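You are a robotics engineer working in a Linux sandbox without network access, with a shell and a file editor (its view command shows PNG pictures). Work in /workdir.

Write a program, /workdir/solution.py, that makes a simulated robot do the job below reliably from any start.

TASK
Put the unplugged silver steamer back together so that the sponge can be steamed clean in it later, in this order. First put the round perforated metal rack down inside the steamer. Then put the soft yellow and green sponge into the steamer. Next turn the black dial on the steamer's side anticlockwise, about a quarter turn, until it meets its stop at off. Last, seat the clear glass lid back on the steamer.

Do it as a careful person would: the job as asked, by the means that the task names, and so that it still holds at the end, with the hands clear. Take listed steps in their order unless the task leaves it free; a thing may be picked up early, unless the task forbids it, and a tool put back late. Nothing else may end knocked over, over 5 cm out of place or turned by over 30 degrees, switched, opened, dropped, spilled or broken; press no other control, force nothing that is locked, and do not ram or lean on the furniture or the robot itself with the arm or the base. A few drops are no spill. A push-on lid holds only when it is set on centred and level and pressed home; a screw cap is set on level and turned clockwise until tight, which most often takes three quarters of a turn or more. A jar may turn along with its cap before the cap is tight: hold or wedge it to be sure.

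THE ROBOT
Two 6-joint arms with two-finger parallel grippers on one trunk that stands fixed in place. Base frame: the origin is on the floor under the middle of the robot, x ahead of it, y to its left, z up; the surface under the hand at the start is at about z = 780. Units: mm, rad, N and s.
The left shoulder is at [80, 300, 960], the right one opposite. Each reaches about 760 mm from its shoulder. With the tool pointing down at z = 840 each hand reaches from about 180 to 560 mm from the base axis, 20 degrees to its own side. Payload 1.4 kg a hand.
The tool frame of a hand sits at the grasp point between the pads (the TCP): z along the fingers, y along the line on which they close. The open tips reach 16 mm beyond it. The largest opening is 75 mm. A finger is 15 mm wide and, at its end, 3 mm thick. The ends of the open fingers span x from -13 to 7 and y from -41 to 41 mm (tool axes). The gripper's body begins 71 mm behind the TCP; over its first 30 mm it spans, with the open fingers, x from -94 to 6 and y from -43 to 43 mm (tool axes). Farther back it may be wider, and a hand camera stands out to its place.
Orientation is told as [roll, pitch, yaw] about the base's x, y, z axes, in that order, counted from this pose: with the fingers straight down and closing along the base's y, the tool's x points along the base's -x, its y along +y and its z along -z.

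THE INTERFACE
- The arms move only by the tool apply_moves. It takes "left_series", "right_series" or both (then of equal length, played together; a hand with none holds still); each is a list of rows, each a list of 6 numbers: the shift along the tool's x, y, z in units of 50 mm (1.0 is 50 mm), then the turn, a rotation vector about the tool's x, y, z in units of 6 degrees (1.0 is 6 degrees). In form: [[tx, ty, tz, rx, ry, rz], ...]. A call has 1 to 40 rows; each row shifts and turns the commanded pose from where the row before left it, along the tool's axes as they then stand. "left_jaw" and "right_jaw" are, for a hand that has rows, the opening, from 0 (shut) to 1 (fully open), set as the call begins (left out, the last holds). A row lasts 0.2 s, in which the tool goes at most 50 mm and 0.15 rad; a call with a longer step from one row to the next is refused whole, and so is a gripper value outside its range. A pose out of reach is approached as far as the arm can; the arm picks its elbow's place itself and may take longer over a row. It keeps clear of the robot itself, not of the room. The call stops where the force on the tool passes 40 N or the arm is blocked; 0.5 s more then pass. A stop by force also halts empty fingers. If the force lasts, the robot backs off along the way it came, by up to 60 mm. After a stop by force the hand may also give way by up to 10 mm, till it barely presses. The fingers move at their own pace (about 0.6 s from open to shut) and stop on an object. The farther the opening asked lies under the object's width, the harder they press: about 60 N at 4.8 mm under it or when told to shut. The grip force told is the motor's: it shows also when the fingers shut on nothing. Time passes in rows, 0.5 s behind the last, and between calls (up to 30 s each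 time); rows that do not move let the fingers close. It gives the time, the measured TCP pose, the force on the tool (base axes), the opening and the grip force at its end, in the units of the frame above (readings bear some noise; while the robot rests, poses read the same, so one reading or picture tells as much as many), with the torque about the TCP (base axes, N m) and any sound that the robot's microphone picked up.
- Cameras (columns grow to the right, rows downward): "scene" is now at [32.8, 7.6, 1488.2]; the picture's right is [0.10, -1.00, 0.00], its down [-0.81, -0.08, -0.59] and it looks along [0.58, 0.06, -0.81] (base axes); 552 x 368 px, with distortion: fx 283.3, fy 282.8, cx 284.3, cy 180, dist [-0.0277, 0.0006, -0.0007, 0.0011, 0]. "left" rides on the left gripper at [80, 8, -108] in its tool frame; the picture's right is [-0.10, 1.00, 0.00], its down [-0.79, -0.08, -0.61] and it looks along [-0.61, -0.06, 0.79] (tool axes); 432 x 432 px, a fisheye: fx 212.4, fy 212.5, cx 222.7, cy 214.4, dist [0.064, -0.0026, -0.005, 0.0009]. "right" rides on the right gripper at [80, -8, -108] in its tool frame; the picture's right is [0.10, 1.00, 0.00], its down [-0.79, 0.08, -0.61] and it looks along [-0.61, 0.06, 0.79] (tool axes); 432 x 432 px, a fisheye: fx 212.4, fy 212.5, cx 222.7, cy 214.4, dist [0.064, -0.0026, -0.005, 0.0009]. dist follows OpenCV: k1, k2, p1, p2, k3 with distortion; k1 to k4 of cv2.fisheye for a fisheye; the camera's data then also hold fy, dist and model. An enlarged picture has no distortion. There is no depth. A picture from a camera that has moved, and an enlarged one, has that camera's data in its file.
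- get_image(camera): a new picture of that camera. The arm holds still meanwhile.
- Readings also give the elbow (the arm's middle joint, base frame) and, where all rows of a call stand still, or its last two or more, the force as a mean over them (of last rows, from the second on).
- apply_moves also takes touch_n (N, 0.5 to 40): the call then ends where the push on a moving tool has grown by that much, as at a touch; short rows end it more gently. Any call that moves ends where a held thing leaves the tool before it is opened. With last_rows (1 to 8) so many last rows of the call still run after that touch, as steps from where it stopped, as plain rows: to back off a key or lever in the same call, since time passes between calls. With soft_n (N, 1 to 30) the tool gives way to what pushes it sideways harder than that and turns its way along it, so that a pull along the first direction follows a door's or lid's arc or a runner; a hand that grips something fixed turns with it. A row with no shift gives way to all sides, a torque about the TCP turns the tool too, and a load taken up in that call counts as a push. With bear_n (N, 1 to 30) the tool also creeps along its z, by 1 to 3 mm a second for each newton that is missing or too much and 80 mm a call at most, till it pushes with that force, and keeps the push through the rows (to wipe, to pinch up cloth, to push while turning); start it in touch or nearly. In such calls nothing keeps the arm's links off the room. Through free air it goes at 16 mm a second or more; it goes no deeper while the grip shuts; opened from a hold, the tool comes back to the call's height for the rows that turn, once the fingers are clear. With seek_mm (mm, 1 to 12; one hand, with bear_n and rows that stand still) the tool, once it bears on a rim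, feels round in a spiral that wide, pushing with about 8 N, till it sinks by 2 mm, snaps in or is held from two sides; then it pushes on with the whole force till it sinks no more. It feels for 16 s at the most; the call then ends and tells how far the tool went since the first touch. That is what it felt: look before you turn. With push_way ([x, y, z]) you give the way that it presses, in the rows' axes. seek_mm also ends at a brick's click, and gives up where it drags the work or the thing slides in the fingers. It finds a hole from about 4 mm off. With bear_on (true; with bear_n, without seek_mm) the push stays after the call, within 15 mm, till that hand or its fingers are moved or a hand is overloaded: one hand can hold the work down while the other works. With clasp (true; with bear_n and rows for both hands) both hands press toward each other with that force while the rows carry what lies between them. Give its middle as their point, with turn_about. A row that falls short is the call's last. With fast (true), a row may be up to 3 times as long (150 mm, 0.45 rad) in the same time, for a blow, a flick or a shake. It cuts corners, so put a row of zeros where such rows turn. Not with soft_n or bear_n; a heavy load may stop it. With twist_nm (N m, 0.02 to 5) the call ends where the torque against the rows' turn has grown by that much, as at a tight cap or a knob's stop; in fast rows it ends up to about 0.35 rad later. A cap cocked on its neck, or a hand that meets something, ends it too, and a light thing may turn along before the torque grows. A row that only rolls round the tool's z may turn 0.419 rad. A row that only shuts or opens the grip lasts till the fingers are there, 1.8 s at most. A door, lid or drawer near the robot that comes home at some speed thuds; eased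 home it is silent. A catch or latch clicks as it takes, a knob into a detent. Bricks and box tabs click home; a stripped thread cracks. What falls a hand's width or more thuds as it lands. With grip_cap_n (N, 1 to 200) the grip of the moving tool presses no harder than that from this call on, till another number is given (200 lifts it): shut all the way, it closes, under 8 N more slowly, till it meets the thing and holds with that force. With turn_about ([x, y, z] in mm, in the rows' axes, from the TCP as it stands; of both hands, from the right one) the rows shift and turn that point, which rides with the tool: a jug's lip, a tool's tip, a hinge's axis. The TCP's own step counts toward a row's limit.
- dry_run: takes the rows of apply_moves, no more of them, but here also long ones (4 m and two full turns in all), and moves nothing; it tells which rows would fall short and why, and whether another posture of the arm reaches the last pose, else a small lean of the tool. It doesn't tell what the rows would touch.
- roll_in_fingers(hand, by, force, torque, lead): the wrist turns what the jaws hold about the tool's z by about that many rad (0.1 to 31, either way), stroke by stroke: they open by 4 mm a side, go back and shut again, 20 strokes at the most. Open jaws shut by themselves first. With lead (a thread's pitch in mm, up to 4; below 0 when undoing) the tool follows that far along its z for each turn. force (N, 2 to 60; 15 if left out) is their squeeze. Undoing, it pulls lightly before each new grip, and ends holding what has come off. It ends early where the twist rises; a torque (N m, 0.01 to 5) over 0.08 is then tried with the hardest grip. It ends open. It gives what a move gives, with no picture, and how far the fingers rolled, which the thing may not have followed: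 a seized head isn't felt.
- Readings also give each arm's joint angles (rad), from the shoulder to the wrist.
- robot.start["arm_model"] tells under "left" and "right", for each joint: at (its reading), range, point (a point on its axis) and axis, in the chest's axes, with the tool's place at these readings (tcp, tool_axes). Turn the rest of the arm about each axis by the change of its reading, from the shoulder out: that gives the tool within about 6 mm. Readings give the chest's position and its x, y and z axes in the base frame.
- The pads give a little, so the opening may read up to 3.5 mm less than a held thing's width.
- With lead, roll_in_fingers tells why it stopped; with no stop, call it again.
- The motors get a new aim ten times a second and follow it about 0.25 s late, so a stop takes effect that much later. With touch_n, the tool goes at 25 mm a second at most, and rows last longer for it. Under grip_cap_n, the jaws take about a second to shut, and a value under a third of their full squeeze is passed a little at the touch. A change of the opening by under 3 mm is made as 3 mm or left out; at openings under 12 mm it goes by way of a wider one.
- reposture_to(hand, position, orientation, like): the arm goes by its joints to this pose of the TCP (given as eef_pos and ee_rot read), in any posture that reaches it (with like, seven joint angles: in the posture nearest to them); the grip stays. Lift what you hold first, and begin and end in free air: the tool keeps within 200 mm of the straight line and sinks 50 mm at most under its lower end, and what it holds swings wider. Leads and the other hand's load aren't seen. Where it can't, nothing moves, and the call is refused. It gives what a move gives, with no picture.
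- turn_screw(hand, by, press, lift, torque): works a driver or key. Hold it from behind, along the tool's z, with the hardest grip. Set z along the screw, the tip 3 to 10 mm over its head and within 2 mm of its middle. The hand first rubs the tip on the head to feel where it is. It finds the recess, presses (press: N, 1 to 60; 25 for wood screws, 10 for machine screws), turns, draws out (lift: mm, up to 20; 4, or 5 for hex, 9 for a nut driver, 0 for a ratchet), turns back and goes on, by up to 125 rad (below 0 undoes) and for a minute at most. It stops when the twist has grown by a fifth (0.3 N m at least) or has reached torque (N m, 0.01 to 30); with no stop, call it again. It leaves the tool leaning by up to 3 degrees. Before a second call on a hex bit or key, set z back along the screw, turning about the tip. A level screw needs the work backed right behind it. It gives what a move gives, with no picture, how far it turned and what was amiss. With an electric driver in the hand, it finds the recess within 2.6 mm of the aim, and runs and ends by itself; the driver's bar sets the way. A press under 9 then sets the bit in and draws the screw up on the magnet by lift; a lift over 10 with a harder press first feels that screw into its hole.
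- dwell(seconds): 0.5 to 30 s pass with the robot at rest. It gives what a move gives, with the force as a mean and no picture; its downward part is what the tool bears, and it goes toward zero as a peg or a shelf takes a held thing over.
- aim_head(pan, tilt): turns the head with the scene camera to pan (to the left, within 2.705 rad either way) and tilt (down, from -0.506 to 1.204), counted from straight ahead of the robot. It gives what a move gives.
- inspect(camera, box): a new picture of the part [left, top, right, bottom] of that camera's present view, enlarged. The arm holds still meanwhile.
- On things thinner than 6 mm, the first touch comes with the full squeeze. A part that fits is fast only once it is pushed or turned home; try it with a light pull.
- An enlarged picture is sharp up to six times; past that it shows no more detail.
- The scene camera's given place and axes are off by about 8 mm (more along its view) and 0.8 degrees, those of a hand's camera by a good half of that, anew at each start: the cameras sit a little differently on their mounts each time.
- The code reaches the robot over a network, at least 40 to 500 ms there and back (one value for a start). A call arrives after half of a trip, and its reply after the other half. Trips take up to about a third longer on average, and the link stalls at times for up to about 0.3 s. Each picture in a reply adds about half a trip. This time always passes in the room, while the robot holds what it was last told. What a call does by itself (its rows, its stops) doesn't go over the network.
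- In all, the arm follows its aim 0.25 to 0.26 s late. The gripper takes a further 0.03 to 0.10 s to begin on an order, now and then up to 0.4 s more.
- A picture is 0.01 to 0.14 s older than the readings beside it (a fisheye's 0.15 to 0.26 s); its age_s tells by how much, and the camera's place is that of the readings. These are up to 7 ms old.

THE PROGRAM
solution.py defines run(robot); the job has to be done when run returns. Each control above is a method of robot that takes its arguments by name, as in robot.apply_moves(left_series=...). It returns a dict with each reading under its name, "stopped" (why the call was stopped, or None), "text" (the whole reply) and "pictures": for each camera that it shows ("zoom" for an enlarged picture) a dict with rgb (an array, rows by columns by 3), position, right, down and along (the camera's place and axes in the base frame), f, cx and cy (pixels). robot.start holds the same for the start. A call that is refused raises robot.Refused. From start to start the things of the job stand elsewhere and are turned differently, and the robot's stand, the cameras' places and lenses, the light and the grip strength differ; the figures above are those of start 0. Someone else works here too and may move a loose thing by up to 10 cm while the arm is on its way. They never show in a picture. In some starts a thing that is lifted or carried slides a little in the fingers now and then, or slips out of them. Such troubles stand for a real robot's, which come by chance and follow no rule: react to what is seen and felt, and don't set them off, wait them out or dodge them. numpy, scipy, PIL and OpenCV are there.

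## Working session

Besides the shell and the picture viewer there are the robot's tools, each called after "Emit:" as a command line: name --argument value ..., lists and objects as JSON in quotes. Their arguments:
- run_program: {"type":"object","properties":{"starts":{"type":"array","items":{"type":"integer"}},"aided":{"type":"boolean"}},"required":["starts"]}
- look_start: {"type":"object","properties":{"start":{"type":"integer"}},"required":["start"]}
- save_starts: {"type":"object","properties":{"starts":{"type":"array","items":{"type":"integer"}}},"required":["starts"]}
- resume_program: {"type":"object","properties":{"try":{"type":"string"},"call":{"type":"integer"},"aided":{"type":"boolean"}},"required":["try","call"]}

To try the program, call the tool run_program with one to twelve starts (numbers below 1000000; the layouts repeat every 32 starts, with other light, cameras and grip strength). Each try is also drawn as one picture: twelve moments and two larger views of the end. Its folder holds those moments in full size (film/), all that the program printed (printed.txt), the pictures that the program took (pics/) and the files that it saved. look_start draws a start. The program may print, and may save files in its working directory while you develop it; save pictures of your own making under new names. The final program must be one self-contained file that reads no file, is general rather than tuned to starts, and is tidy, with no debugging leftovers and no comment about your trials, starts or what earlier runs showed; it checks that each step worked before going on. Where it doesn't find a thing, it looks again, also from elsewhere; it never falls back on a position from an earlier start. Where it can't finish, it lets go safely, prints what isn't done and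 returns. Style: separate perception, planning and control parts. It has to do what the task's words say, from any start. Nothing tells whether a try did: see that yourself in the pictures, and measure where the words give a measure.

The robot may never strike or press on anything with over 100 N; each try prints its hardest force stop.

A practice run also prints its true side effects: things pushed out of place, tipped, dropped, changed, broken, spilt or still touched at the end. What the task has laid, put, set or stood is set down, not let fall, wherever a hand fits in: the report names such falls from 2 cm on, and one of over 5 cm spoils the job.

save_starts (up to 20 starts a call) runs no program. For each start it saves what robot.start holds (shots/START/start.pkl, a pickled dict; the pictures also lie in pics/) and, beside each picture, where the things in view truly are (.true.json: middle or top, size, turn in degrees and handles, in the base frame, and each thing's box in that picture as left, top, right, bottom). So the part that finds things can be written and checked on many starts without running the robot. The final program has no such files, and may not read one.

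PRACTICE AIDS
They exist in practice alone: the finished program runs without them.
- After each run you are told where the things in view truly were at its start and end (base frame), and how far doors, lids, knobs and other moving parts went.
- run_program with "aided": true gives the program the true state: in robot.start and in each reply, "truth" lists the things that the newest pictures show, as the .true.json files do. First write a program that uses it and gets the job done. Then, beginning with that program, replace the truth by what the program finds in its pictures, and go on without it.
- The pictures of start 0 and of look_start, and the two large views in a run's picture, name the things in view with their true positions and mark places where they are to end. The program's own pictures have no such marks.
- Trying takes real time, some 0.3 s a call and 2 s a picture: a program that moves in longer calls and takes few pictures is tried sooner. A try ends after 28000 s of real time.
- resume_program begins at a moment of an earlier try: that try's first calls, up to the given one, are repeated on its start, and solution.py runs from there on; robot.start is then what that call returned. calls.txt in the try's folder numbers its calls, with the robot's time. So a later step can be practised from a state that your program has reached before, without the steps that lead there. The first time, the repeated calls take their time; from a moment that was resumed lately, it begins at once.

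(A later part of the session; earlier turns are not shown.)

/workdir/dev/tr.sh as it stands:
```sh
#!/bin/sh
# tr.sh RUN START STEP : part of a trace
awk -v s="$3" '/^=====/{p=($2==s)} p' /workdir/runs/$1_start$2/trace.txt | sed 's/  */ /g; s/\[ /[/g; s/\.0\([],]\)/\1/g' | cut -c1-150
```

```bash
cd /workdir/dev; ./tr.sh 030 66 put_rack | tail -80
```

```text
 102 r lower<lower_rack [517 -22 1091][46 41 21] lag [0 0 -1] 0.3 sag [0 0 0 -1 0 0] F [0 0 -1] op 2.5
 TRUE rack c [547, -30, 968] y -16.0 t 73
 103 r lower<lower_rack [525 -18 1031][50 47 24] lag [-2 0 0] 0.6 sag [0 0 0 -1 0 0] F [0 1 0] op 2.5
 TRUE rack c [547, -30, 911] y -7.0 t 73
 104 r lower<lower_rack [531 -15 973][54 52 27] lag [-2 0 -3] 0.9 sag [0 0 0 -1 0 0] F [-1 -1 -1] op 2.5
 TRUE rack c [545, -31, 904] y -6.0 t 73
 105 r lower_rack<put_rack [529 -13 965][54 53 28] lag [0 -1 -3] 0.5 sag [0 0 0 0 0 0] F [7 2 5] op 2.5
 TRUE rack c [547, -33, 902] y -9.0 t 71
 106 r jaw let_go<lower_rack [528 -13 965][54 53 28] op 14.5
 TRUE rack c [549, -36, 899] y -12.0 t 68
 107 r jaw lower_rack<put_rack [528 -13 964][55 53 28] op 27.5
 TRUE rack c [551, -36, 885] y -35.0 t 56
 108 r leave<lower_rack [502 -27 1192][40 27 18] lag [1 -1 -6] 0.9 sag [0 0 0 0 0 0] F [9 5 8] op 27.5
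 109 r go<rest [232 -627 1008][-62 60 0] lag [1 1 2] 0.2 sag [0 0 0 0 0 0] F [2 -6 3] op 27.5
 110 l go<look_inside [475 -12 1063][3 63 160] lag [0 0 1] 0.3 sag [0 0 0 0 0 0] F [-5 6 -4] op 0.0
 111 fit steamer sight<check_steamer 0.48 [533.8 -12.6 1030.7] yaw -175 tilt 2.1 high -16 off [17. -7. 11.] [-1. -2. 2.]
 rack_inside 0.67 [518.5 -15.1 901.3] yaw -12 tilt 55.4 high -55 rel [16.2 -29.8 -135.7]
 plan_rack_press 6 [574 -13 915][-32 66 118]
 plan_rack_press 0 [560 -16 909][12 75 -136]
 114 l go<level_rack [534 -8 1081][-45 54 105] lag [-1 0 -4] 0.4 sag [0 0 0 0 0 0] F [-5 3 -3] op 0.0
 115 fit steamer sight<check_steamer 0.48 [518.5 -1.4 1019.8] yaw -176 tilt 2.0 high 86 off [2. 4. -0.] [2. -0. 0.]
 plan_rack_press 6 [573 -12 915][-31 65 117]
 116 l level_rack<put_rack [558 -19 975][-51 61 98] lag [-2 1 0] 0.4 sag [0 0 0 0 0 0] F [1 -2 1] op 0.0
 TRUE rack c [541, -34, 883] y -45.0 t 29
 117 l level_rack<put_rack [574 -13 929][-31 64 118] lag [-2 1 -14] 1.8 sag [0 0 0 0 0 0] F [0 2 3] op 0.0
 TRUE rack c [520, -11, 871] y -58.0 t 18
 118 l level_rack<put_rack [571 -11 900][-31 67 118] lag [2 -1 12] 1.5 sag [0 1 1 1 0 0] F [0 1 1] op 0.0
 119 l leave<level_rack [530 -8 1078][-47 54 102] lag [1 -2 0] 0.3 sag [0 0 0 0 0 0] F [-3 2 -1] op 0.0
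 120 l go<look_inside [471 -8 1055][2 62 159] lag [0 -1 4] 1.1 sag [0 0 0 0 0 0] F [4 -4 4] op 0.0
 121 fit steamer sight<check_steamer 0.48 [513.7 -8.8 1021. ] yaw -179 tilt 1.8 high -77 off [-3. -3. 1.] [-2. -0. -3.]
 rack_inside 0.72 [509.7 -7.4 898.5] yaw 20 tilt 18.9 high -160 rel [-16.1 -5.3 -149.9]
 plan_rack_press 19 [472 -18 927][-53 69 -42]
 plan_rack_press 12 [473 -20 921][54 75 24]
 124 l go<level_rack [487 -6 1073][-51 47 -30] lag [-1 0 3] 0.2 sag [0 0 0 0 0 0] F [10 -5 6] op 0.0
 125 fit steamer sight<check_steamer 0.55 [518.5 -2.9 1014.9] yaw -175 tilt 0.9 high 176 off [2. 3. -5.] [0. 1. 1.]
 plan_rack_press 20 [472 -18 929][-55 68 -43]
 126 l level_rack<put_rack [466 -14 938][-69 64 -47] lag [2 -2 3] 0.7 sag [0 0 0 0 0 0] F [-5 3 -2] op 0.0
 127 l level_rack<put_rack [474 -21 930][-54 67 -42] lag [-2 2 -1] 0.9 sag [0 0 0 0 0 0] F [-1 1 0] op 0.0
 128 l level_rack<put_rack [473 -19 927][-54 67 -42] lag [-1 0 -2] 0.7 sag [0 0 0 0 0 0] F [2 0 1] op 0.0
 TRUE rack c [525, -11, 869] y -58.0 t 12
 129 l level_rack<put_rack [473 -19 923][-55 68 -43] lag [-1 1 0] 0.3 sag [0 0 0 0 0 0] F [3 -2 1] op 0.0
 130 l leave<level_rack [484 -8 1077][-51 47 -30] lag [0 0 3] 0.4 sag [0 0 0 0 0 0] F [9 -4 4] op 0.0
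 131 l go<look_inside [472 -10 1054][3 62 160] lag [0 0 7] 0.9 sag [0 0 0 0 0 0] F [-3 4 -3] op 0.0
 132 fit steamer sight<check_steamer 0.47 [514.6 -8.1 1025.3] yaw -179 tilt 0.8 high -22 off [-2. -3. 5.] [-0. -1. -2.]
 rack_inside 0.70 [512.1 -7.7 897.6] yaw 20 tilt 12.8 high -159 rel [-10.7 -4.6 -151.6]
 plan_rack_press 19 [472 -18 928][-53 69 -42]
 plan_rack_press 12 [473 -21 921][57 75 26]
 135 l go<level_rack [487 -5 1074][-48 48 -31] lag [0 -1 2] 0.4 sag [0 0 0 0 0 0] F [-3 2 -3] op 0.0
 136 fit steamer sight<check_steamer 0.57 [518.4 -2.8 1015.3] yaw -175 tilt 0.8 high 159 off [2. 3. -5.] [0. 1. 2.]
 plan_rack_press 20 [472 -19 929][-54 68 -43]
 137 l level_rack<put_rack [467 -15 933][-65 66 -45] lag [2 -2 2] 0.7 sag [0 0 0 0 0 0] F [-5 4 0] op 0.0
 138 l level_rack<put_rack [476 -20 928][-54 67 -42] lag [-3 1 1] 0.8 sag [0 0 0 0 0 0] F [10 -6 2] op 0.0
 TRUE rack c [526, -11, 869] y -58.0 t 11
 139 l level_rack<put_rack [470 -18 925][-55 69 -44] lag [2 -1 1] 0.7 sag [0 0 0 0 0 0] F [-6 5 -2] op 0.0
 TRUE rack c [527, -11, 868] y -58.0 t 10
 140 l level_rack<put_rack [474 -20 921][-54 68 -43] lag [-2 1 2] 0.3 sag [0 0 0 0 0 0] F [7 -4 2] op 0.0
 TRUE rack c [529, -10, 867] y -58.0 t 7
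 141 l level_rack<put_rack [471 -19 918][-55 69 -43] lag [1 0 2] 0.2 sag [0 -1 0 0 0 0] F [-6 4 -3] op 0.0
 142 l leave<level_rack [486 -8 1080][-49 47 -30] lag [-1 0 0] 0.3 sag [0 0 0 0 0 0] F [9 -4 5] op 0.0
 143 l go<look_inside [473 -10 1052][3 62 160] lag [-1 0 9] 1.0 sag [0 0 0 0 0 0] F [-1 3 -2] op 0.0
 144 fit steamer sight<check_steamer 0.49 [513.9 -6.3 1024.5] yaw -175 tilt 2.5 high -60 off [-3. -1. 5.] [-2. -1. 2.]
 rack_inside 0.73 [512.9 -5.4 896.8] yaw 19 tilt 7.7 high -177 rel [-7.8 -0.1 -152.9]
 plan_rack_press 14 [468 -18 923][-52 72 -45]
 plan_rack_press 11 [473 -19 921][53 75 25]
 147 l go<level_rack [484 -4 1078][-47 50 -33] lag [1 -2 -2] 0.3 sag [0 0 0 0 0 0] F [-5 2 -3] op 0.0
 148 fit steamer sight<check_steamer 0.58 [518.5 -3.4 1015.3] yaw -176 tilt 2.5 high 118 off [2. 2. -5.] [2. 1. 0.]
 plan_rack_press 19 [472 -18 928][-55 68 -43]
 149 l level_rack<put_rack [466 -12 927][-67 67 -46] lag [3 -3 5] 1.1 sag [0 0 0 0 0 0] F [-11 7 -3] op 0.0
 150 l level_rack<put_rack [475 -20 927][-55 67 -43] lag [-4 3 2] 1.0 sag [0 0 0 -1 0 0] F [-5 3 -2] op 0.0
 151 l level_rack<put_rack [469 -15 918][-56 69 -44] lag [3 -3 7] 1.0 sag [0 -1 0 0 0 0] F [-7 6 -4] op 0.0
 152 l level_rack<put_rack [475 -20 936][-54 67 -41] lag [-3 3 -14] 2.0 sag [0 -1 -1 0 0 0] F [-11 7 -4] op 0.0
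 TRUE rack c [530, -10, 867] y -58.0 t 6
 153 l level_rack<put_rack [470 -17 916][-56 69 -44] lag [2 -1 3] 0.6 sag [0 0 0 0 0 0] F [-10 8 -2] op 0.0
 154 l level_rack<put_rack [471 -16 916][-56 69 -43] lag [1 -2 0] 0.2 sag [0 0 0 0 0 0] F [-6 5 -3] op 0.0
 155 l leave<level_rack [481 -5 1078][-48 48 -34] lag [1 -1 2] 0.4 sag [0 0 0 0 0 0] F [2 0 -1] op 0.0
 156 l go<look_inside [471 -9 1061][1 62 159] lag [1 -1 1] 0.3 sag [0 0 0 0 0 0] F [-8 10 -6] op 0.0
 157 fit steamer sight<check_steamer 0.46 [514.5 -7.8 1024.7] yaw -180 tilt 0.8 high -24 off [-2. -2. 5.] [-0. -1. -3.]
 rack_inside 0.78 [513.6 -7.4 896.1] yaw 20 tilt 6.5 high -163 rel [-6.2 -3. -153.7]
 160 l go<rest [236 628 1010][62 60 0] lag [-2 -1 0] 0.2 sag [0 0 0 0 0 0] F [3 6 3] op 0.0
PRINT Not done: the rack still leans by 7 degrees in the steamer.
```

```bash
cd /workdir/dev; ./tr.sh 030 66 put_sponge | head -120
```

```text
===== put_sponge
 162 fit steamer measure<find 0.56 [516.5 -5.5 1021.7] yaw -177 tilt 0.4 high 76 off [1. 1. 2.] [0. 1. -177.]
 164 fit sponge measure<find 0.74 [373.1 -213.5 794.3] yaw 75 tilt 1.4 high -126 off [1. -4. -2.] [-1. 1. 3.]
 plan_sponge_entry 6 [495.1 -23.8 924.1] yaw 42 tilt 22.2 high 32
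 165 r go<bias_over_steamer [441 -15 1109][3 56 -114] lag [0 1 -1] 0.1 sag [0 0 0 0 0 0] F [-4 -6 -5] op 74.6
 166 fit steamer sight<check_steamer 0.56 [535.3 8.7 1029.8] yaw -175 tilt 3.4 high 41 off [19. 14. 10.] [2. -3. 1.]
 plan_sponge_entry 18 [494.7 -24.6 937.8] yaw 31 tilt 21.2 high 10
 plan_sponge_entry 9 [499.4 -27.4 932.6] yaw 45 tilt 30.4 high 36
 plan_sponge_entry 5 [498.7 -16.6 926.5] yaw 27 tilt 30.7 high 29
 167 r go<pick_sponge [380 -188 883][-100 86 -175] lag [0 0 2] 0.2 sag [0 0 0 0 0 0] F [2 1 1] op 74.6
 169 fit sponge sight<pick_sponge 0.69 [375. -217.2 784.4] yaw 77 tilt 2.1 high 79 off [2. -4. -12.] [2. -0. 2.]
 TRUE rack c [530, -10, 867] y -58.0 t 5
 !! 170 None [('the right forearm leant on something, up to 18 N', '')]
 170 r pick_sponge<put_sponge [399 -177 880][-21 85 -95] lag [-18 -10 -37] 6.4 sag [0 0 0 0 0 0] F [-6 -1 13] op 73.9
 !! 171 None [('the right forearm leant on something, up to 30 N', '')]
 171 r settle<pick_sponge [400 -178 871][-18 84 -93] lag [-20 -9 -28] 7.2 sag [0 4 3 0 0 0] F [-12 -4 19] op 73.9
 !! 172 stopped in row 6 (right hand): the arm was blocked (forearm on something outside); the commanded pose is now the measured one [('the right for
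 172 r settle<pick_sponge [403 -178 880][-15 83 -90] lag [0 0 0] 0.1 sag [0 0 0 0 0 0] F [0 0 4] op 74.6
PRINT put_sponge: a move fell short: stopped in row 6 (right hand): the arm was blocked (forearm on something outside); the commanded pose is now the 
 !! 173 None [('the right forearm leant on something, up to 11 N', '')]
 173 r leave<rest [377 -183 894][-113 86 173] lag [2 1 2] 1.2 sag [0 0 0 0 0 0] F [-4 -2 0] op 74.6
 !! 175 None [('the right forearm leant on something, up to 5 N', '')]
 175 r go<rest [232 -626 1009][-62 60 0] lag [1 0 1] 0.4 sag [0 0 0 0 0 0] F [1 -2 2] op 74.6
 177 fit steamer measure<find 0.55 [516.3 -5.5 1022. ] yaw -176 tilt 0.5 high 83 off [0. 1. 2.] [0. 0. -86.]
 179 fit sponge measure<find 0.75 [373.2 -213.7 793.9] yaw 75 tilt 1.8 high -121 off [1. -4. -2.] [-1. 1. 3.]
 plan_sponge_entry 6 [496.4 -25.5 924. ] yaw 46 tilt 22.1 high 37
 180 r go<bias_over_steamer [441 -13 1110][4 57 -116] lag [0 -1 0] 0.3 sag [0 0 0 0 0 0] F [-5 -7 -6] op 74.6
 181 fit steamer sight<check_steamer 0.57 [535.7 8.3 1030.3] yaw -175 tilt 3.4 high 51 off [19. 14. 10.] [3. -2. 2.]
 plan_sponge_entry 18 [493.4 -23.4 937.5] yaw 28 tilt 20.8 high 9
 plan_sponge_entry 9 [495.9 -24.5 932.7] yaw 36 tilt 30.4 high 27
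 plan_sponge_entry 5 [499.6 -17.8 926.8] yaw 35 tilt 31.1 high 33
 182 r go<pick_sponge [380 -188 884][-102 86 -176] lag [0 0 1] 0.3 sag [0 0 0 0 0 0] F [1 0 0] op 74.6
 184 fit sponge sight<pick_sponge 0.68 [374.6 -216.9 783.3] yaw 77 tilt 2.2 high 73 off [1. -3. -13.] [2. -1. 2.]
 !! 185 None [('the right forearm leant on something, up to 21 N', '')]
 185 r pick_sponge<put_sponge [402 -179 879][-20 84 -95] lag [-21 -9 -36] 7.0 sag [0 0 0 0 0 0] F [-5 -2 11] op 74.0
 TRUE steamer c [535, -7, 900] y -86.0 t 0
 !! 186 None [('the right forearm leant on something, up to 30 N', '')]
 186 r settle<pick_sponge [399 -179 870][-21 84 -96] lag [-19 -8 -27] 6.7 sag [0 4 3 0 -1 0] F [-8 -3 17] op 73.9
 TRUE rack c [531, -10, 867] y -57.0 t 5
 !! 187 stopped in row 7 (right hand): the arm was blocked (forearm on something outside); the commanded pose is now the measured one [('the right for
 187 r settle<pick_sponge [405 -179 880][-15 83 -89] lag [0 0 0] 0.2 sag [0 0 0 0 0 0] F [-1 0 3] op 74.6
PRINT put_sponge: a move fell short: stopped in row 7 (right hand): the arm was blocked (forearm on something outside); the commanded pose is now the 
 !! 188 None [('the right forearm leant on something, up to 8 N', '')]
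 188 r leave<rest [379 -184 894][-113 86 173] lag [2 0 3] 1.2 sag [0 0 0 0 0 0] F [-3 -3 0] op 74.6
 190 r go<rest [232 -627 1010][-63 60 0] lag [2 0 0] 0.4 sag [0 0 0 0 0 0] F [2 -3 1] op 74.6
 192 fit steamer measure<find 0.55 [516.6 -5.5 1021.7] yaw 4 tilt 0.5 high 75 off [1. 1. 2.] [0. -0. 4.]
 194 fit sponge measure<find 0.74 [373.3 -213.7 793.8] yaw 75 tilt 1.2 high -121 off [-5. 2. -2.] [-1. 1. 3.]
 plan_sponge_entry 6 [500.3 -28.5 924.1] yaw 56 tilt 22.3 high 46
 195 r go<bias_over_steamer [443 -16 1109][5 58 -118] lag [-1 1 2] 0.6 sag [0 0 0 0 0 0] F [-2 -4 -4] op 74.6
 196 fit steamer sight<check_steamer 0.59 [535.5 8.8 1030.5] yaw -175 tilt 3.5 high 47 off [19. 14. 11.] [3. -2. 2.]
 plan_sponge_entry 18 [496.8 -26.7 937.5] yaw 37 tilt 21.1 high 19
 plan_sponge_entry 9 [494.9 -22.9 932.7] yaw 31 tilt 30.4 high 22
 plan_sponge_entry 5 [499. -16.5 926.7] yaw 27 tilt 31.0 high 29
 197 r go<pick_sponge [379 -188 883][-102 86 -178] lag [1 1 2] 0.2 sag [0 0 0 0 0 0] F [1 1 2] op 74.6
 199 fit sponge sight<pick_sponge 0.68 [375.1 -217.1 783.4] yaw 77 tilt 2.2 high 68 off [2. -3. -13.] [2. -1. 2.]
 !! 200 None [('the right forearm leant on something, up to 21 N', '')]
 200 r pick_sponge<put_sponge [399 -177 880][-22 85 -97] lag [-18 -10 -37] 6.4 sag [0 0 0 0 0 0] F [-6 -2 13] op 74.0
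 TRUE rack c [531, -10, 866] y -57.0 t 4
 !! 201 None [('the right forearm leant on something, up to 30 N', '')]
 201 r settle<pick_sponge [399 -178 871][-20 84 -95] lag [-18 -9 -28] 6.8 sag [0 4 3 0 -1 0] F [-11 -3 20] op 73.8
 !! 202 stopped in row 6 (right hand): the arm was blocked (forearm on something outside); the commanded pose is now the measured one [('the right for
 202 r settle<pick_sponge [403 -178 880][-16 83 -91] lag [-1 0 0] 0.1 sag [0 0 0 0 0 0] F [0 0 5] op 74.6
PRINT put_sponge: a move fell short: stopped in row 6 (right hand): the arm was blocked (forearm on something outside); the commanded pose is now the 
 !! 203 None [('the right forearm leant on something, up to 12 N', '')]
 203 r leave<rest [377 -183 894][-114 86 172] lag [3 0 3] 1.0 sag [0 0 0 0 0 0] F [-4 -3 0] op 74.6
 205 r go<rest [233 -627 1009][-63 60 -1] lag [1 0 1] 0.4 sag [0 0 0 0 0 0] F [2 -3 2] op 74.6
 207 fit steamer measure<find 0.55 [516.5 -5.5 1021.8] yaw -176 tilt 0.4 high 73 off [1. 0. 2.] [0. 0. -86.]
 209 fit sponge measure<find 0.75 [373.2 -213.7 794. ] yaw 75 tilt 1.7 high -123 off [1. -4. -2.] [-1. 1. 3.]
 plan_sponge_entry 6 [494.9 -23.7 924.1] yaw 41 tilt 22.2 high 32
 210 r go<bias_over_steamer [442 -14 1108][3 56 -113] lag [-1 0 1] 0.3 sag [0 0 0 0 0 0] F [-4 -6 -5] op 74.6
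 211 fit steamer sight<check_steamer 0.56 [535.2 8.3 1030.2] yaw -175 tilt 3.4 high 47 off [19. 14. 10.] [2. -2. 2.]
 plan_sponge_entry 13 [516.7 -70.6 918.2] yaw 74 tilt 15.4 high -42
 plan_sponge_entry 9 [494.7 -22.8 932.7] yaw 31 tilt 30.4 high 22
 plan_sponge_entry 5 [498.9 -16.4 926.9] yaw 27 tilt 31.0 high 29
 212 r go<pick_sponge [378 -188 884][-104 86 -179] lag [2 0 1] 0.5 sag [0 0 0 0 0 0] F [-3 -2 0] op 74.6
 214 fit sponge sight<pick_sponge 0.68 [375. -217. 783.4] yaw 77 tilt 1.8 high 75 off [2. -3. -13.] [2. -1. 2.]
 !! 215 None [('the right forearm leant on something, up to 18 N', '')]
 215 r pick_sponge<put_sponge [398 -178 881][-22 85 -97] lag [-18 -10 -38] 6.4 sag [0 0 0 0 0 0] F [-7 -2 12] op 73.9
 !! 216 None [('the right forearm leant on something, up to 29 N', '')]
 216 r settle<pick_sponge [398 -179 871][-22 84 -97] lag [-18 -9 -28] 6.6 sag [0 4 3 0 -1 0] F [-10 -3 18] op 73.8
 !! 217 stopped in row 5 (right hand): the arm was blocked (forearm on something outside); the commanded pose is now the measured one [('the right for
 217 r settle<pick_sponge [402 -178 881][-17 83 -91] lag [0 0 0] 0.1 sag [0 0 0 0 0 0] F [2 2 5] op 74.5
PRINT put_sponge: a move fell short: stopped in row 5 (right hand): the arm was blocked (forearm on something outside); the commanded pose is now the 
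 !! 218 None [('the right forearm leant on something, up to 12 N', '')]
 218 r leave<rest [379 -182 893][-109 86 177] lag [1 -1 4] 1.1 sag [0 0 0 0 0 0] F [-4 -2 0] op 74.6
 TRUE rack c [532, -9, 866] y -57.0 t 3
 !! 220 None [('the right forearm leant on something, up to 8 N', '')]
 220 r go<rest [233 -626 1009][-62 60 0] lag [1 -1 1] 0.4 sag [0 0 0 0 0 0] F [2 -4 1] op 74.6
 222 fit steamer measure<find 0.56 [516.1 -5.5 1022.2] yaw -176 tilt 0.4 high 83 off [0. 0. 2.] [0. 0. -86.]
 224 fit sponge measure<find 0.73 [373.1 -213.6 794.1] yaw 75 tilt 1.5 high -123 off [1. -4. -2.] [-1. 1. 3.]
 plan_sponge_entry 6 [495.8 -25.1 924. ] yaw 45 tilt 22.1 high 36
 225 r go<bias_over_steamer [440 -14 1110][4 57 -115] lag [1 0 -1] 0.3 sag [0 0 0 0 0 0] F [-3 -4 -4] op 74.6
 226 fit steamer sight<check_steamer 0.58 [535.5 8.2 1030.3] yaw -175 tilt 3.4 high 52 off [19. 14. 10.] [3. -2. 2.]
 plan_sponge_entry 18 [494.7 -25.1 937.4] yaw 33 tilt 21.1 high 15
 plan_sponge_entry 9 [495.9 -24.6 932.7] yaw 36 tilt 30.4 high 27
 plan_sponge_entry 5 [499.3 -17.8 926.8] yaw 35 tilt 31.1 high 33
 !! 227 stopped in row 21 (right hand): the arm was blocked; the commanded pose is now the measured one [('the right forearm leant on something, up to
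 227 r go<pick_sponge [376 -196 884][-112 85 174] lag [1 0 1] 0.2 sag [0 0 0 0 0 0] F [1 0 0] op 74.6
PRINT put_sponge: a move fell short: stopped in row 21 (right hand): the arm was blocked; the commanded pose is now the measured one
 229 r go<rest [233 -625 1008][-62 60 0] lag [1 -1 2] 0.3 sag [0 0 0 0 0 0] F [2 -2 2] op 74.6
 231 fit steamer measure<find 0.56 [516.3 -5.5 1022.1] yaw -176 tilt 0.4 high 80 off [0. 0. 2.] [0. 0. -86.]
 233 fit sponge measure<find 0.74 [373.4 -213.8 793.6] yaw 75 tilt 1.8 high -116 off [1. -4. -2.] [-2. 1. 3.]
 plan_sponge_entry 6 [496.2 -25.3 924. ] yaw 46 tilt 22.1 high 37
 234 r go<bias_over_steamer [441 -15 1110][4 57 -115] lag [0 1 -1] 0.3 sag [0 0 0 0 0 0] F [-4 -7 -6] op 74.6
 235 fit steamer sight<check_steamer 0.56 [535.3 8.7 1030.2] yaw -175 tilt 3.2 high 48 off [19. 14. 10.] [2. -2. 2.]
 plan_sponge_entry 18 [497.4 -28. 937.1] yaw 42 tilt 20.3 high 25
 plan_sponge_entry 9 [487.7 -9.2 929.8] yaw 8 tilt 23.6 high -7
 plan_sponge_entry 5 [499.9 -17.7 927.2] yaw 36 tilt 31.4 high 34
 237 r go<pick_sponge [366 -240 884][68 86 173] lag [0 0 1] 0.3 sag [0 0 0 0 0 0] F [1 0 0] op 74.6
 239 fit sponge sight<pick_sponge 0.61 [371.4 -223.1 789.3] yaw -103 tilt 1.9 high -151 off [-2. -9. -7.] [-1. 2. 2.]
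 240 r pick_sponge<put_sponge [365 -241 843][77 86 -178] lag [1 1 0] 0.2 sag [0 0 0 0 0 0] F [1 0 1] op 74.6
 241 fit sponge sight<pick_sponge 0.71 [372. -215.2 793.6] yaw -105 tilt 2.6 high -121 off [-1. -1. -2.] [-2. 1. -0.]
 242 r pick_sponge<put_sponge [365 -240 838][74 86 179] lag [1 0 1] 0.1 sag [0 0 0 0 0 0] F [0 -1 1] op 74.6
 243 r pick_sponge<put_sponge [365 -239 805][78 86 -177] lag [1 -1 0] 0.1 sag [0 0 0 0 0 0] F [-1 1 2] op 74.6
 TRUE sponge c [390, -212, 797]
 244 r jaw grip<pick_sponge [365 -240 805][78 86 -177] op 30.7
 TRUE sponge c [389, -212, 839]
 245 r lift<pick_sponge [364 -239 849][78 86 -177] lag [2 -1 1] 0.5 sag [0 0 0 0 0 0] F [0 0 -2] op 30.7
 TRUE sponge c [392, -212, 876]
 246 r lift<pick_sponge [367 -240 886][68 86 174] lag [-1 0 -1] 0.2 sag [0 0 0 0 0 0] F [1 0 -3] op 30.7
```

```bash
cd /workdir/src; cat a_base.py c_plan.py
```

```text
"""Puts the steamer together: rack in, sponge in, dial to off, lid on.

Lengths are in mm, angles in rad. A frame is a 4 x 4 pose; most functions also take stacks of them.
The frames of the things:
  steamer  middle of the rim, x out through the dial, z up
  dial     middle of the face that bears the bar, z outward, x to the right and y up as one faces it
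  rack     middle of the plate's top, x toward a leg, z up
  sponge   middle, x along its length, z through the green face
  lid      middle of the rim's underside, z through the knob
"""
import contextlib
import math

import cv2
import numpy as np
from scipy.spatial.transform import Rotation

rad = math.radians
X, Y, Z = np.eye(3)

TABLE_Z = 780.0
TRUNK_FRONT, TRUNK_TOP = 150.0, 900.0
RIM_HEIGHT, RIM_INNER, RIM_OUTER = 240.0, 90.0, 107.0
POT_DEPTH = 185.0
DIAL = np.array([[0, 0, 1, 115.0], [1, 0, 0, 0], [0, 1, 0, -188.0], [0, 0, 0, 1]])
DIAL_OFF = math.pi / 2
RACK_RADIUS, RACK_HEIGHT = 80.0, 60.0
SPONGE_HALF = np.array([45.0, 30.0, 16.0])
LID_RADIUS, LID_SKIRT, KNOB_HEIGHT = 107.0, 6.5, 53.5
RESTING_Z = {'steamer': TABLE_Z + RIM_HEIGHT, 'rack': TABLE_Z + RACK_HEIGHT,
             'sponge': TABLE_Z + SPONGE_HALF[2], 'lid': TABLE_Z}
RADIUS = {'steamer': 135.0, 'rack': RACK_RADIUS, 'sponge': 55.0, 'lid': LID_RADIUS, 'dial': 20.0}
DEEP_REACH = 555.0


class Trouble(Exception):
    """A step could not be done."""


class Blocked(Trouble):
    """The robot ended a move because the tool stayed far from its command."""


# ---------------------------------------------------------------- geometry

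def norm(v):
    return np.linalg.norm(v, axis=-1)


def unit(v):
    return np.asarray(v, float) / (norm(v)[..., None] + 1e-12)


def heading(angle):
    return np.stack([np.cos(angle), np.sin(angle), np.zeros_like(angle, float)], -1)


def azimuth(v):
    return np.arctan2(v[..., 1], v[..., 0])


def wrap(angle, period=2 * math.pi):
    return (angle + period / 2) % period - period / 2


def rotation(vector):
    return Rotation.from_rotvec(np.array(vector, float)).as_matrix()


def frame(position=(0, 0, 0), axes=np.eye(3)):
    T = np.zeros(np.broadcast_shapes(np.shape(position)[:-1], np.shape(axes)[:-2]) + (4, 4))
    T[..., :3, :3], T[..., :3, 3], T[..., 3, 3] = axes, position, 1
    return T


def origin(T):
    return T[..., :3, 3]


def axis(T, index):
    return T[..., :3, index]


def tilt(T):
    return np.arccos(np.clip(T[..., 2, 2], -1, 1))


def place(T, points):
    return points @ np.swapaxes(T[..., :3, :3], -1, -2) + T[..., None, :3, 3]


def apart(A, B):
    """The level distance between two frames."""
    return norm(origin(A - B)[..., :2])


def moved(T, shift=(0, 0, 0), turn=(0, 0, 0)):
    """The frame shifted, and turned about its own origin, both in base axes."""
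    return frame(origin(T) + shift, rotation(turn) @ T[..., :3, :3])


def turn_between(A, B):
    return Rotation.from_matrix(B[..., :3, :3] @ np.swapaxes(A[..., :3, :3], -1, -2)).as_rotvec()


def spin(angle):
    return frame(axes=rotation(np.multiply.outer(angle, Z)))


def turns_about_z(period, count):
    return spin(period * (np.arange(count) - count // 2) / count)


def tool_axes(bearing, dip, roll=0.0):
    """Fingers along a bearing, dipping below level; at roll 0 the hand camera hangs underneath."""
    z = heading(bearing) * math.cos(dip) - Z * math.sin(dip)
    y = heading(bearing + math.pi / 2)
    return np.c_[np.cross(y, z), y, z] @ rotation(Z * roll)


def columns(*parts):
    return np.column_stack(parts)


def outside(value, low, high):
    return value - np.clip(value, low, high)


def search(score, start, spread, rounds=12, count=200):
    """Climbs a batched score by the cross-entropy method; returns the best parameters and their score."""
    random = np.random.default_rng(0)
    mean, scale = np.array(start, float), np.array(spread, float)
    best, shape = mean, np.eye(len(mean))
    for _ in range(rounds):
        steps = random.standard_normal((count, len(mean))) @ np.linalg.cholesky(shape).T
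        trials = np.vstack([best, mean, mean + steps * scale])
        values = score(trials)
        order = np.argsort(-values)
        best, value = trials[order[0]], values[order[0]]
        elite = trials[order[:count // 8]]
        offsets = (elite - mean) / np.maximum(scale, 1e-9)
        shape = 0.3 * shape + 0.7 * offsets.T @ offsets / len(elite) + 1e-9 * np.eye(len(mean))
        mean = elite.mean(0)
    return best, float(value)


# ---------------------------------------------------------------- planning

def corner(a, b):
    """Signed distance to the region where both signed distances are negative."""
    return np.hypot(np.maximum(a, 0), np.maximum(b, 0)) + np.minimum(np.maximum(a, b), 0)


def distance_to(name, thing, points):
    x, y, z = np.moveaxis((points - origin(thing)) @ thing[:3, :3], -1, 0)
    r = np.hypot(x, y)
    if name == 'steamer':
        wall = corner(np.maximum(r - RIM_OUTER + np.minimum(-0.03 * z, 4), RIM_INNER + 0.04 * z - r), z)
        return np.minimum(wall, corner(corner(np.abs(np.abs(y) - 118) - 17, np.abs(x) - 38), np.abs(z + 38) - 10))
    if name == 'dial':
        return corner(r - 17, np.abs(z + 3) - 13)
    if name == 'sponge':
        return corner(corner(np.abs(x) - SPONGE_HALF[0], np.abs(y) - SPONGE_HALF[1]), np.abs(z) - SPONGE_HALF[2])
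    if name == 'rack':
        return corner(r - RACK_RADIUS, z)
    return np.minimum(corner(r - LID_RADIUS, z - 38 + 24 * (r / LID_RADIUS) ** 2), corner(r - 22, z - 63))


def limb_distance(points, start, end):
    limb, offset = (end - start)[:, None], points - start[:, None]
    share = np.clip((offset * limb).sum(-1) / (limb * limb).sum(-1), 0, 1)[..., None]
    return norm(offset - share * limb)


def hand_spheres(opening, side):
    """Spheres (x, y, z, radius) that cover the fingers, the gripper and its camera, in the tool frame."""
    spheres = [[-44, 0, z, 31] for z in (-110, -130, -150)] + [[-82, 0, -104, 14], [-44, 0, -170, 38]]
    spheres += [[x, side * 6, -128, 8] for x in range(-5, 75, 12)] + [[88, side * 8, -128, 21]]
    finger_edges = (((6, 1.5, 13), (6, 5, -15)), ((6, 9, -26), (6, 25, -58)), ((-6, 1.5, 13), (-30, 5, -12)),
                    ((-45, 9, -24), (-90, 25, -59)), ((6, 25, -66), (-90, 25, -66)))
    for sign in (-1, 1):
        for a, b in finger_edges:
            spheres += [[x, sign * (y + opening / 2), z, 2] for x, y, z in np.linspace(a, b, 4)]
        spheres += [[x, sign * 39, z, 4] for x in (2, -21, -44, -67, -90) for z in (-75, -92)]
        spheres += [[x, sign * 14, z, 4] for x in (2, -90) for z in (-75, -92)]
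    spheres = np.array(spheres, float)
    spheres[:, 3] += 4 + 0.04 * norm(spheres[:, :3])
    return spheres


def load_spheres(name, hold):
    """Spheres that cover a thing held at the given frame within the tool frame."""
    around = heading(np.arange(24) * math.pi / 12)
    if name == 'rack':
        legs = around[::8]
        points = np.vstack([around * RACK_RADIUS, legs * 52 - Z * 30, legs * 46 - Z * 57])
    elif name == 'lid':
        points = around * LID_RADIUS
    else:
        points = np.array([[x, y, z] for x in (-1, 0, 1) for y in (-1, 1) for z in (-1, 1)]) * SPONGE_HALF
    return np.c_[place(hold, points), np.full(len(points), 4.5)]


class Arm:
    """Kinematics of one arm. Its bias takes a pose as the motors read it to the pose that the cameras see."""

    JOINTS = [0, 1, 3, 4, 5, 6]
    STIFFNESS = 1000 * np.array([80, 80, 55, 17, 10, 10])

    def __init__(self, start, name):
        model, chest = start['arm_model'][name], np.array(start['chest position'])
        at, point, span, axes = (np.array(model[key], float)[self.JOINTS] for key in ('at', 'point', 'range', 'axis'))
        self.side = 1 if name == 'left' else -1
        self.at, self.points = at, point + chest
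        self.crosses = [np.cross(np.eye(3), unit(a)) for a in axes]
        self.end = frame(model['tcp'] + chest, Rotation.from_matrix(np.array(model['tool_axes']).T).as_matrix())
        self.hard_limits, self.limits = span.T + [[0.01], [-0.01]], span.T + [[0.08], [-0.08]]
        self.hard_limits[0, 2], self.limits[0, 2] = 0.4, 0.6
        self.forget_bias()

    def forget_bias(self):
        self.bias_shift, self.bias_turn = np.zeros(3), np.zeros(3)

    def biased(self, reading):
        return moved(reading, self.bias_shift, self.bias_turn)

    def set_bias(self, reading, seen):
        self.bias_shift, self.bias_turn = origin(seen) - origin(reading), turn_between(reading, seen)

    def chain(self, q):
        """Tool frames, as they would be read, and joint places for a stack of postures."""
        R, t, joints = np.tile(np.eye(3), (len(q), 1, 1)), np.zeros((len(q), 3)), []
        for i, K in enumerate(self.crosses):
            joints.append(R @ self.points[i] + t)
            angle = (q[:, i] - self.at[i])[:, None, None]
            R = R @ (np.eye(3) + np.sin(angle) * K + (1 - np.cos(angle)) * (K @ K))
            t = joints[-1] - R @ self.points[i]
        return frame(t, R) @ self.end, np.stack(joints, 1)

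    def tool(self, q):
        return self.biased(self.chain(q[None])[0][0])

    def body(self, q, spheres):
        """Tool frames; centres and radii of spheres that cover the hand and the arm; their distance to the robot."""
        reading, joints = self.chain(q)
        shoulder, elbow, wrist, knuckle = np.moveaxis(joints[:, 1:5], 1, 0)
        forearm = [wrist + (elbow - wrist) * share for share in np.linspace(0, 1, 6)]
        limbs = np.stack([knuckle, (knuckle + wrist) / 2, *forearm], 1)
        own = np.concatenate([place(reading, spheres[:, :3]), limbs], 1)
        distance = corner(own[..., 0] - TRUNK_FRONT, own[..., 2] - TRUNK_TOP)
        distance[:, :-6] = np.minimum(distance[:, :-6], limb_distance(own[:, :-6], shoulder, elbow) - 65)
        T = self.biased(reading)
        points = np.concatenate([place(T, spheres[:, :3]), limbs + self.bias_shift], 1)
        return T, points, np.r_[spheres[:, 3], 45, 45, [52] * 6], distance

    def give(self, q, force):
        """How far the soft joints must be led for the tool to exert a force."""
        places = origin(self.chain(q + 1e-4 * np.eye(7, 6, -1))[0])
        return (places[1:] - places[0]) / 1e-4 @ force / self.STIFFNESS

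    def bearing(self, point):
        return azimuth(point - self.points[0])

    def reach(self, thing):
        return norm((origin(thing) - self.points[1])[..., :2])

    def seeds(self, point, count=12, roll=0.0, spread=2.0):
        """Postures to start a search from: toward a point, with the tool rolled by about so much."""
        swing, last = -self.side * self.bearing(point), -self.side * roll
        return np.random.default_rng(0).uniform([swing - 0.3, 0.2, 0.5, 0.0, 0.9, last - spread],
                                                [swing + 0.3, 1.0, 1.6, 1.2, 2.2, last + spread], (count, 6))

    def solve(self, residual, seeds, rounds=40):
        """Least squares over the joints from several seeds at once; returns the postures and misfits, best first."""
        low, high = self.limits
        q = np.clip(np.atleast_2d(seeds), low, high)
        damping, r = np.full(len(q), 300.0), residual(q)
        for _ in range(rounds):
            nudged = residual((q[:, None] + 1e-4 * np.eye(6)).reshape(-1, 6)).reshape(len(q), 6, -1)
            J = (nudged - r[:, None]) / 1e-4
            slope = (J @ r[..., None])[..., 0]
            free = ~(((q <= low) & (slope > 0)) | ((q >= high) & (slope < 0)))
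            J = J * free[..., None]
            normal = J @ J.transpose(0, 2, 1) + damping[:, None, None] * np.eye(6)
            step = -np.linalg.solve(normal, (slope * free)[..., None])[..., 0]
            trial = np.clip(q + step * np.minimum(1, 0.4 / (np.abs(step).max(1, keepdims=True) + 1e-9)), low, high)
            trial_r = residual(trial)
            better = norm(trial_r) < norm(r)
            q[better], r[better] = trial[better], trial_r[better]
            damping = np.clip(np.where(better, damping / 3, damping * 5), 1e-2, 1e9)
            if np.abs(step).max() < 2e-4:
                break
        order = np.argsort(norm(r))
        return q[order], norm(r)[order]


def pose_goal(target, stiffness=100.0):
    """Residuals that draw the tool to a frame; the stiffness weighs turns against shifts."""
    return lambda T: columns(origin(T) - origin(target), stiffness * (T - target)[:, :3, :3].reshape(-1, 9))


class Planner:
    """Finds postures and paths for one arm, with a given opening and load, among given things."""

    def __init__(self, arm, things, opening, load=None, without=None, margin=0.0):
        self.arm, self.load, self.margin = arm, load, margin
        self.things = {name: thing for name, thing in things.items() if name != without}
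        self.spheres = hand_spheres(opening, arm.side)
        if load is not None:
            self.spheres = np.vstack([self.spheres, load_spheres(*load)])

    def gaps(self, q):
        """Tool frames, and how far each sphere of the arm is from the nearest thing."""
        T, points, radii, distance = self.arm.body(q, self.spheres)
        distance = np.minimum(distance, points[..., 2] - TABLE_Z - np.clip(0.1 * norm(points - origin(T)[:, None]) - 7, -5, 10))
        for name, thing in self.things.items():
            distance = np.minimum(distance, distance_to(name, thing, points))
        return T, distance - radii - self.margin

    def posture(self, goal, seeds, near=None):
        """The posture that best meets a goal and keeps clear; and its misfit."""
        def residual(q):
            T, gaps = self.gaps(q)
            return columns(goal(T), 2 * np.minimum(gaps, 0), 20 * (q - (q if near is None else near)))

        if np.ndim(seeds) == 2:
            seeds = np.vstack([seeds, self.arm.solve(lambda q: goal(self.arm.biased(self.arm.chain(q)[0])), seeds, 8)[0]])
        postures, misfits = self.arm.solve(residual, seeds)
        return postures[0], float(misfits[0])

    def track(self, goals, q):
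        """Postures that meet one goal after another, each near the one before; and the worst misfit."""
        path, worst = [], 0.0
        for goal in goals:
            q, misfit = self.posture(goal, q, near=q)
            path.append(q)
            worst = max(worst, misfit)
        return path, worst

    def line(self, q, shift, turn=0.0, stiffness=60.0):
        """Postures that shift the tool along a straight line and turn it about the vertical; and the worst misfit."""
        start, count = self.arm.tool(q), max(math.ceil(norm(shift) / 20), 1)
        shares = np.arange(1, count + 1) / count
        return self.track([pose_goal(moved(start, shift * share, Z * turn * share), stiffness) for share in shares], q)

    def route(self, start, end, berth=40.0):
        """A path through free air: the straight one in joint space, bent where it passes too near to something."""
        share = np.linspace(0, 1, 21)[1:, None]

        def paths(bends):
            bent = np.sin(math.pi * share) * bends[:, None, :6] + np.sin(2 * math.pi * share) * bends[:, None, 6:]
            return np.clip(start + share * (end - start) + bent, *self.arm.hard_limits)

        def score(bends):
            gaps = self.gaps(paths(bends).reshape(-1, 6))[1].min(1).reshape(len(bends), -1)
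            crowding = np.maximum(berth - gaps, 0) ** 2 + 20 * np.maximum(8 - gaps, 0) ** 2
            return -crowding.mean(1) - 400 * norm(bends) ** 2

        bends = np.zeros(12)
        if score(bends[None])[0] < -10:
            bends = search(score, bends, [0.25] * 6 + [0.12] * 6, rounds=12, count=64)[0]
        return list(paths(bends[None])[0])


def plan_rest(arm):
    """A posture swung out to the side, clear of the work and of the scene camera's view."""
    bearing = arm.side * rad(62)
    target = frame(arm.points[0] * [1, 1, 0] + heading(bearing) * 370 + Z * 1010, tool_axes(bearing, rad(60)))
    return Planner(arm, {}, 75).posture(pose_goal(target), arm.seeds(origin(target), 4))[0]


def plan_look(planner, point, eye, near=None):
    """A posture from which the hand camera, as near to the given eye as it gets, sees a point past the fingers."""
    side = planner.arm.side
    lens, gaze = np.array([[80.0, 8.0 * side, -108.0]]), unit([-0.35, -0.04 * side, 0.94])

    def goal(T):
        camera = place(T, lens)[:, 0]
        return columns(0.25 * (camera - eye), 70 * (T[:, :3, :3] @ gaze - unit(point - camera)))
    return planner.posture(goal, planner.arm.seeds(point) if near is None else near, near)[0]
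```

```bash
cd /workdir/src; cat c_steps.py
```

```text
OUT_OF_REACH = 40.0
RACK_STAND_OFF = 68.0


def held(hold, goal):
    """Turns a goal for a held thing's frames into one for the tool's."""
    return lambda T: goal(T @ hold)


def level_goal(point, stiffness=150.0):
    return lambda T: columns(origin(T) - point, stiffness * (axis(T, 2) - Z))


def plan_grasp(planner, goals, seeds, back, up):
    """Of several goals with their costs, the one that is best to reach and to leave.

    Returns its index, the grasp's posture and the posture that stands off from it.
    """
    plans = []
    for index, (goal, cost) in enumerate(goals):
        if plans and cost > min(plan[0] for plan in plans):
            continue
        q, misfit = planner.posture(goal, seeds)
        way, worst = planner.line(q, -back * axis(planner.arm.tool(q), 2) + up * Z)
        plans.append((cost + misfit + worst, misfit, index, q, way[-1]))
    _, misfit, *plan = min(plans, key=lambda plan: plan[0])
    if misfit > OUT_OF_REACH:
        raise Trouble('it is out of reach')
    return plan


def plan_steamer_place(arms, things):
    """The nearest frame that the steamer can be carried to and where both arms reach down to its floor."""
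    x, y = np.meshgrid(*[np.arange(-200.0, 201, 5)] * 2)
    shifts = np.c_[x.ravel(), y.ravel(), np.zeros(x.size)]
    way = moved(things['steamer'], np.multiply.outer(np.linspace(0, 1, 9), shifts))
    cost = norm(shifts) + sum(10 * np.maximum(arm.reach(way[-1]) - DEEP_REACH + 30, 0) for arm in arms)
    for name in things.keys() - {'steamer', 'dial'}:
        room = apart(way, things[name]) - RADIUS[name] - RADIUS['steamer']
        cost += 30 * np.maximum(np.minimum(room[0], 0) - room.min(0), 0)
    return way[-1, np.argmin(cost)]


def rim_goal(steamer, way, dip):
    """The fingers straddle the rim where it faces a way, and dip along it with the camera underneath."""
    point = origin(steamer) + way * (RIM_INNER + RIM_OUTER) / 2 - Z * 12
    return lambda T: columns(origin(T) - point, 120 * (axis(T, 1) - way * np.sign(way[1])),
                             40 * (axis(T, 2)[:, 2] + math.sin(dip)))


def plan_rim_approach(planner, steamer, far, way, seeds):
    """Postures that bring the open fingers down over the rim, dipping no more than they can at the carry's far end."""
    q = planner.posture(rim_goal(moved(far, Z * 20), way, rad(50)), seeds)[0]
    dip = max(math.asin(-axis(planner.arm.tool(q), 2)[2]), rad(34))
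    q, misfit = planner.posture(rim_goal(steamer, way, dip), seeds)
    if misfit > OUT_OF_REACH:
        raise Trouble("the steamer's rim is out of reach")
    return planner.line(q, Z * 35 - 70 * axis(planner.arm.tool(q), 2))[0][::-1] + [q]


def rack_hold(arm, leg, slant=rad(35)):
    """The rack in the fingers: a leg lies so far round from the pinch, its middle at a slant from the tool's z."""
    toward = np.array([math.sin(slant), 0, math.cos(slant)])
    x = np.array([math.sin(leg - slant), 0, -math.cos(leg - slant)])
    up = -arm.side * Y
    return frame(60 * toward, np.c_[x, np.cross(up, x), up])


def pinch_goal(rack, hold):
    """The fingers pinch the plate's edge, one above the other; they may dip where the hand needs room."""
    target = rack @ np.linalg.inv(hold)
    return lambda T: columns(origin(T) - origin(target), 120 * (axis(T, 0) - axis(target, 0)),
                             30 * (axis(T, 2) - axis(target, 2) + 0.1 * Z))


def plan_rack_grasp(planner, rack):
    """Returns the rack's frame by the leg to grasp it near, its hold, and the grasp's posture."""
    choices = []
    for leg, cost in ((25, 0), (34, 2), (-35, 4), (43, 6), (-44, 8), (55, 16)):
        for turned in rack @ turns_about_z(2 * math.pi, 3):
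            hold = rack_hold(planner.arm, rad(leg))
            aside = abs(wrap(azimuth(axis(turned @ np.linalg.inv(hold), 2)) - planner.arm.bearing(origin(rack))))
            choices += [(turned, hold, cost + 3 * aside)] * int(aside < rad(80))
    choices.sort(key=lambda choice: choice[2])
    seeds = planner.arm.seeds(origin(rack), 6, -planner.arm.side * math.pi / 2, 0.3)
    index, grasp, _ = plan_grasp(planner, [(pinch_goal(*c[:2]), c[2]) for c in choices], seeds, RACK_STAND_OFF, 0)
    return *choices[index][:2], grasp


def plan_rack_approach(planner, rack, hold, q):
    """Postures that slide the open fingers, level, from clear of the plate over its edge."""
    grasp = planner.posture(pinch_goal(rack, hold), q)[0]
    return planner.line(grasp, -RACK_STAND_OFF * unit(axis(planner.arm.tool(grasp), 2) * [1, 1, 0]))[0][::-1] + [grasp]


def plan_entry(planner, goal, depth, seeds, near):
    """Postures that lower the load straight down by a depth to a goal in the steamer; and their misfit."""
    hold, steamer = planner.load[1], planner.things['steamer']
    inside = held(hold, lambda T: columns(goal(T), np.maximum(apart(T, steamer) - 65, 0)))
    q, misfit = planner.posture(inside, seeds, near)
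    low = planner.arm.tool(q) @ hold

    def raised(lift):
        return held(hold, lambda T: columns((origin(T - low) - Z * lift) * [0.6, 0.6, 1],
                                            60 * (axis(T, 2) - axis(low, 2)), 8 * (axis(T, 0) - axis(low, 0))))

    return planner.track([raised(lift) for lift in range(20, depth + 1, 20)], q)[0][::-1] + [q], misfit


def plan_rack_entry(planner, near=None):
    """The rack goes in nearly on edge, as the hand holds it by its rim, and comes to stand on the steamer's floor."""
    rim = origin(planner.things['steamer'])

    def standing(R):
        lean = tilt(R)
        lowest = origin(R)[:, 2] - RACK_RADIUS * np.sin(np.minimum(lean, math.pi / 2))
        return columns(0.7 * (lowest - rim[2] + POT_DEPTH), 0.2 * (origin(R) - rim)[:, :2], 14 * (lean - rad(60)),
                       57 * np.maximum(lean - rad(82), 0), 12 * (axis(R, 2)[:, 0] + 0.55))

    return plan_entry(planner, standing, 220, planner.arm.seeds(rim, 12, 0.0, 0.5), near)


def plan_rack_press(planner, rack):
    """Postures that bring the shut fingertips in and press the rack's raised leg down; and how far they stay short."""
    rim, way = origin(planner.things['steamer']), unit(axis(rack, 0) * [1, 1, 0])
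    plate = rim - Z * (POT_DEPTH - RACK_HEIGHT)

    def tip(T):
        return origin(T) + 15 * axis(T, 2)

    def pressed(T):
        out, aside, up = np.array([way, np.cross(Z, way), Z]) @ (tip(T) - plate).T
        return columns(0.05 * (out - 48), outside(out, 45, 66), 0.4 * aside, 0.3 * up,
                       200 * np.maximum(axis(T, 2)[:, 2] + 0.55, 0))

    q = planner.posture(pressed, planner.arm.seeds(rim, 16))[0]
    end = tip(planner.arm.tool(q))
    start = origin(rack) + axis(rack, 0) * ((end - rim) @ way) + Z * 15
    above = (start + rim) / 2 * [1, 1, 0] + Z * (rim[2] + 45)
    points = np.vstack([np.linspace(end, start, 5)[1:], np.linspace(start, above, 5)[1:]])
    path = planner.track([lambda T, point=point: (tip(T) - point) * [1, 1, 0.6] for point in points], q)[0]
    return path[::-1] + [q], end[2] - plate[2]


def sponge_hold(dip):
    """The sponge in the fingers, taken near one end with the tool dipping so much; the rest extends under the camera."""
    return np.linalg.inv(frame([27, 0, 9], tool_axes(0.0, dip)))


def plan_sponge_entry(planner, near=None):
    """The sponge goes in as level as the hand can hold it there, till it bears lightly on the rack."""
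    rim = origin(planner.things['steamer'])
    corners = np.array([[x, y, z] for x in (-1, 1) for y in (-1, 1) for z in (-1, 1)]) * SPONGE_HALF
    plate = rim[2] - POT_DEPTH + RACK_HEIGHT

    def lying(S):
        return columns(place(S, corners)[..., 2].min(1) - plate + 6, 0.15 * (origin(S) - rim)[:, :2],
                       8 * axis(S, 0)[:, 2], 30 * axis(S, 1)[:, 2], 80 * np.maximum(tilt(S) - rad(62), 0))

    return plan_entry(planner, lying, 180, planner.arm.seeds(rim, 8, 0.0, 0.4), near)


def dial_goal(dial, turn, off=0.0):
    """The pads lie on the dial's bar as it stands after a turn; the fingers may lean within the bar's plane."""
    bar = dial @ spin(turn)
    tip = np.array([[7.0, 0, 15], [-7, 0, 15], [-24, 0, -8]])

    def goal(T):
        local = np.linalg.inv(bar) @ T
        corners = place(local, tip)
        pad = corners[:, :2].mean(1) - 4 * axis(local, 2)
        across = axis(local, 1)
        return columns(0.5 * pad[:, 0], pad[:, 1], corners[..., 2].min(1) - 1 - off,
                       120 * across[:, 0], 45 * across[:, 2], 12 * (axis(local, 2) + Z),
                       60 * np.maximum(axis(local, 2)[:, 2] + 0.7, 0), 100 * np.maximum(axis(T, 2)[:, 2] + 0.17, 0))
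    return goal


def plan_dial(planner, dial, start):
    """Postures that come in to the dial, those that turn it a little past its stop, and their worst misfit."""
    plans, end = [], DIAL_OFF + rad(12)
    for roll in (-math.pi / 2, math.pi / 2):
        seeds = planner.arm.seeds(origin(dial), 8, roll - start, 0.4)
        q = planner.posture(dial_goal(dial, start), seeds)[0]
        turning, misfit = planner.track([dial_goal(dial, turn) for turn in np.linspace(start, end, 11)], q)
        leaving, worst = planner.track([dial_goal(dial, start, off) for off in (10, 20, 30)], q)
        plans.append((leaving[::-1] + [q], turning, max(misfit, worst)))
    return min(plans, key=lambda plan: plan[2])


def knob_goal(lid, dip):
    """The fingers reach a little past the middle of the lid's knob, from any bearing, with the camera underneath."""
    knob = origin(lid) + axis(lid, 2) * KNOB_HEIGHT
    return lambda T: columns(origin(T) - axis(T, 2) * [5, 5, 0] - knob, 150 * axis(T, 1)[:, 2],
                             90 * (axis(T, 2)[:, 2] + math.sin(dip)), 90 * (axis(T, 0)[:, 2] + math.cos(dip)))


def plan_lid_hover(planner, hold):
    """The posture that holds the lid level and high, as nearly over the steamer as the arm gets with reach to spare.

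    Also returns its misfit.
    """
    above = origin(planner.things['steamer']) + Z * 140

    def high(lid):
        return columns((origin(lid) - above) * [0.2, 0.2, 1], 150 * (axis(lid, 2) - Z))

    q, misfit = planner.posture(held(hold, high), planner.arm.seeds(above, 6, 0.0, 0.4))
    return planner.line(q, -Z * 40)[0][-1], misfit
```

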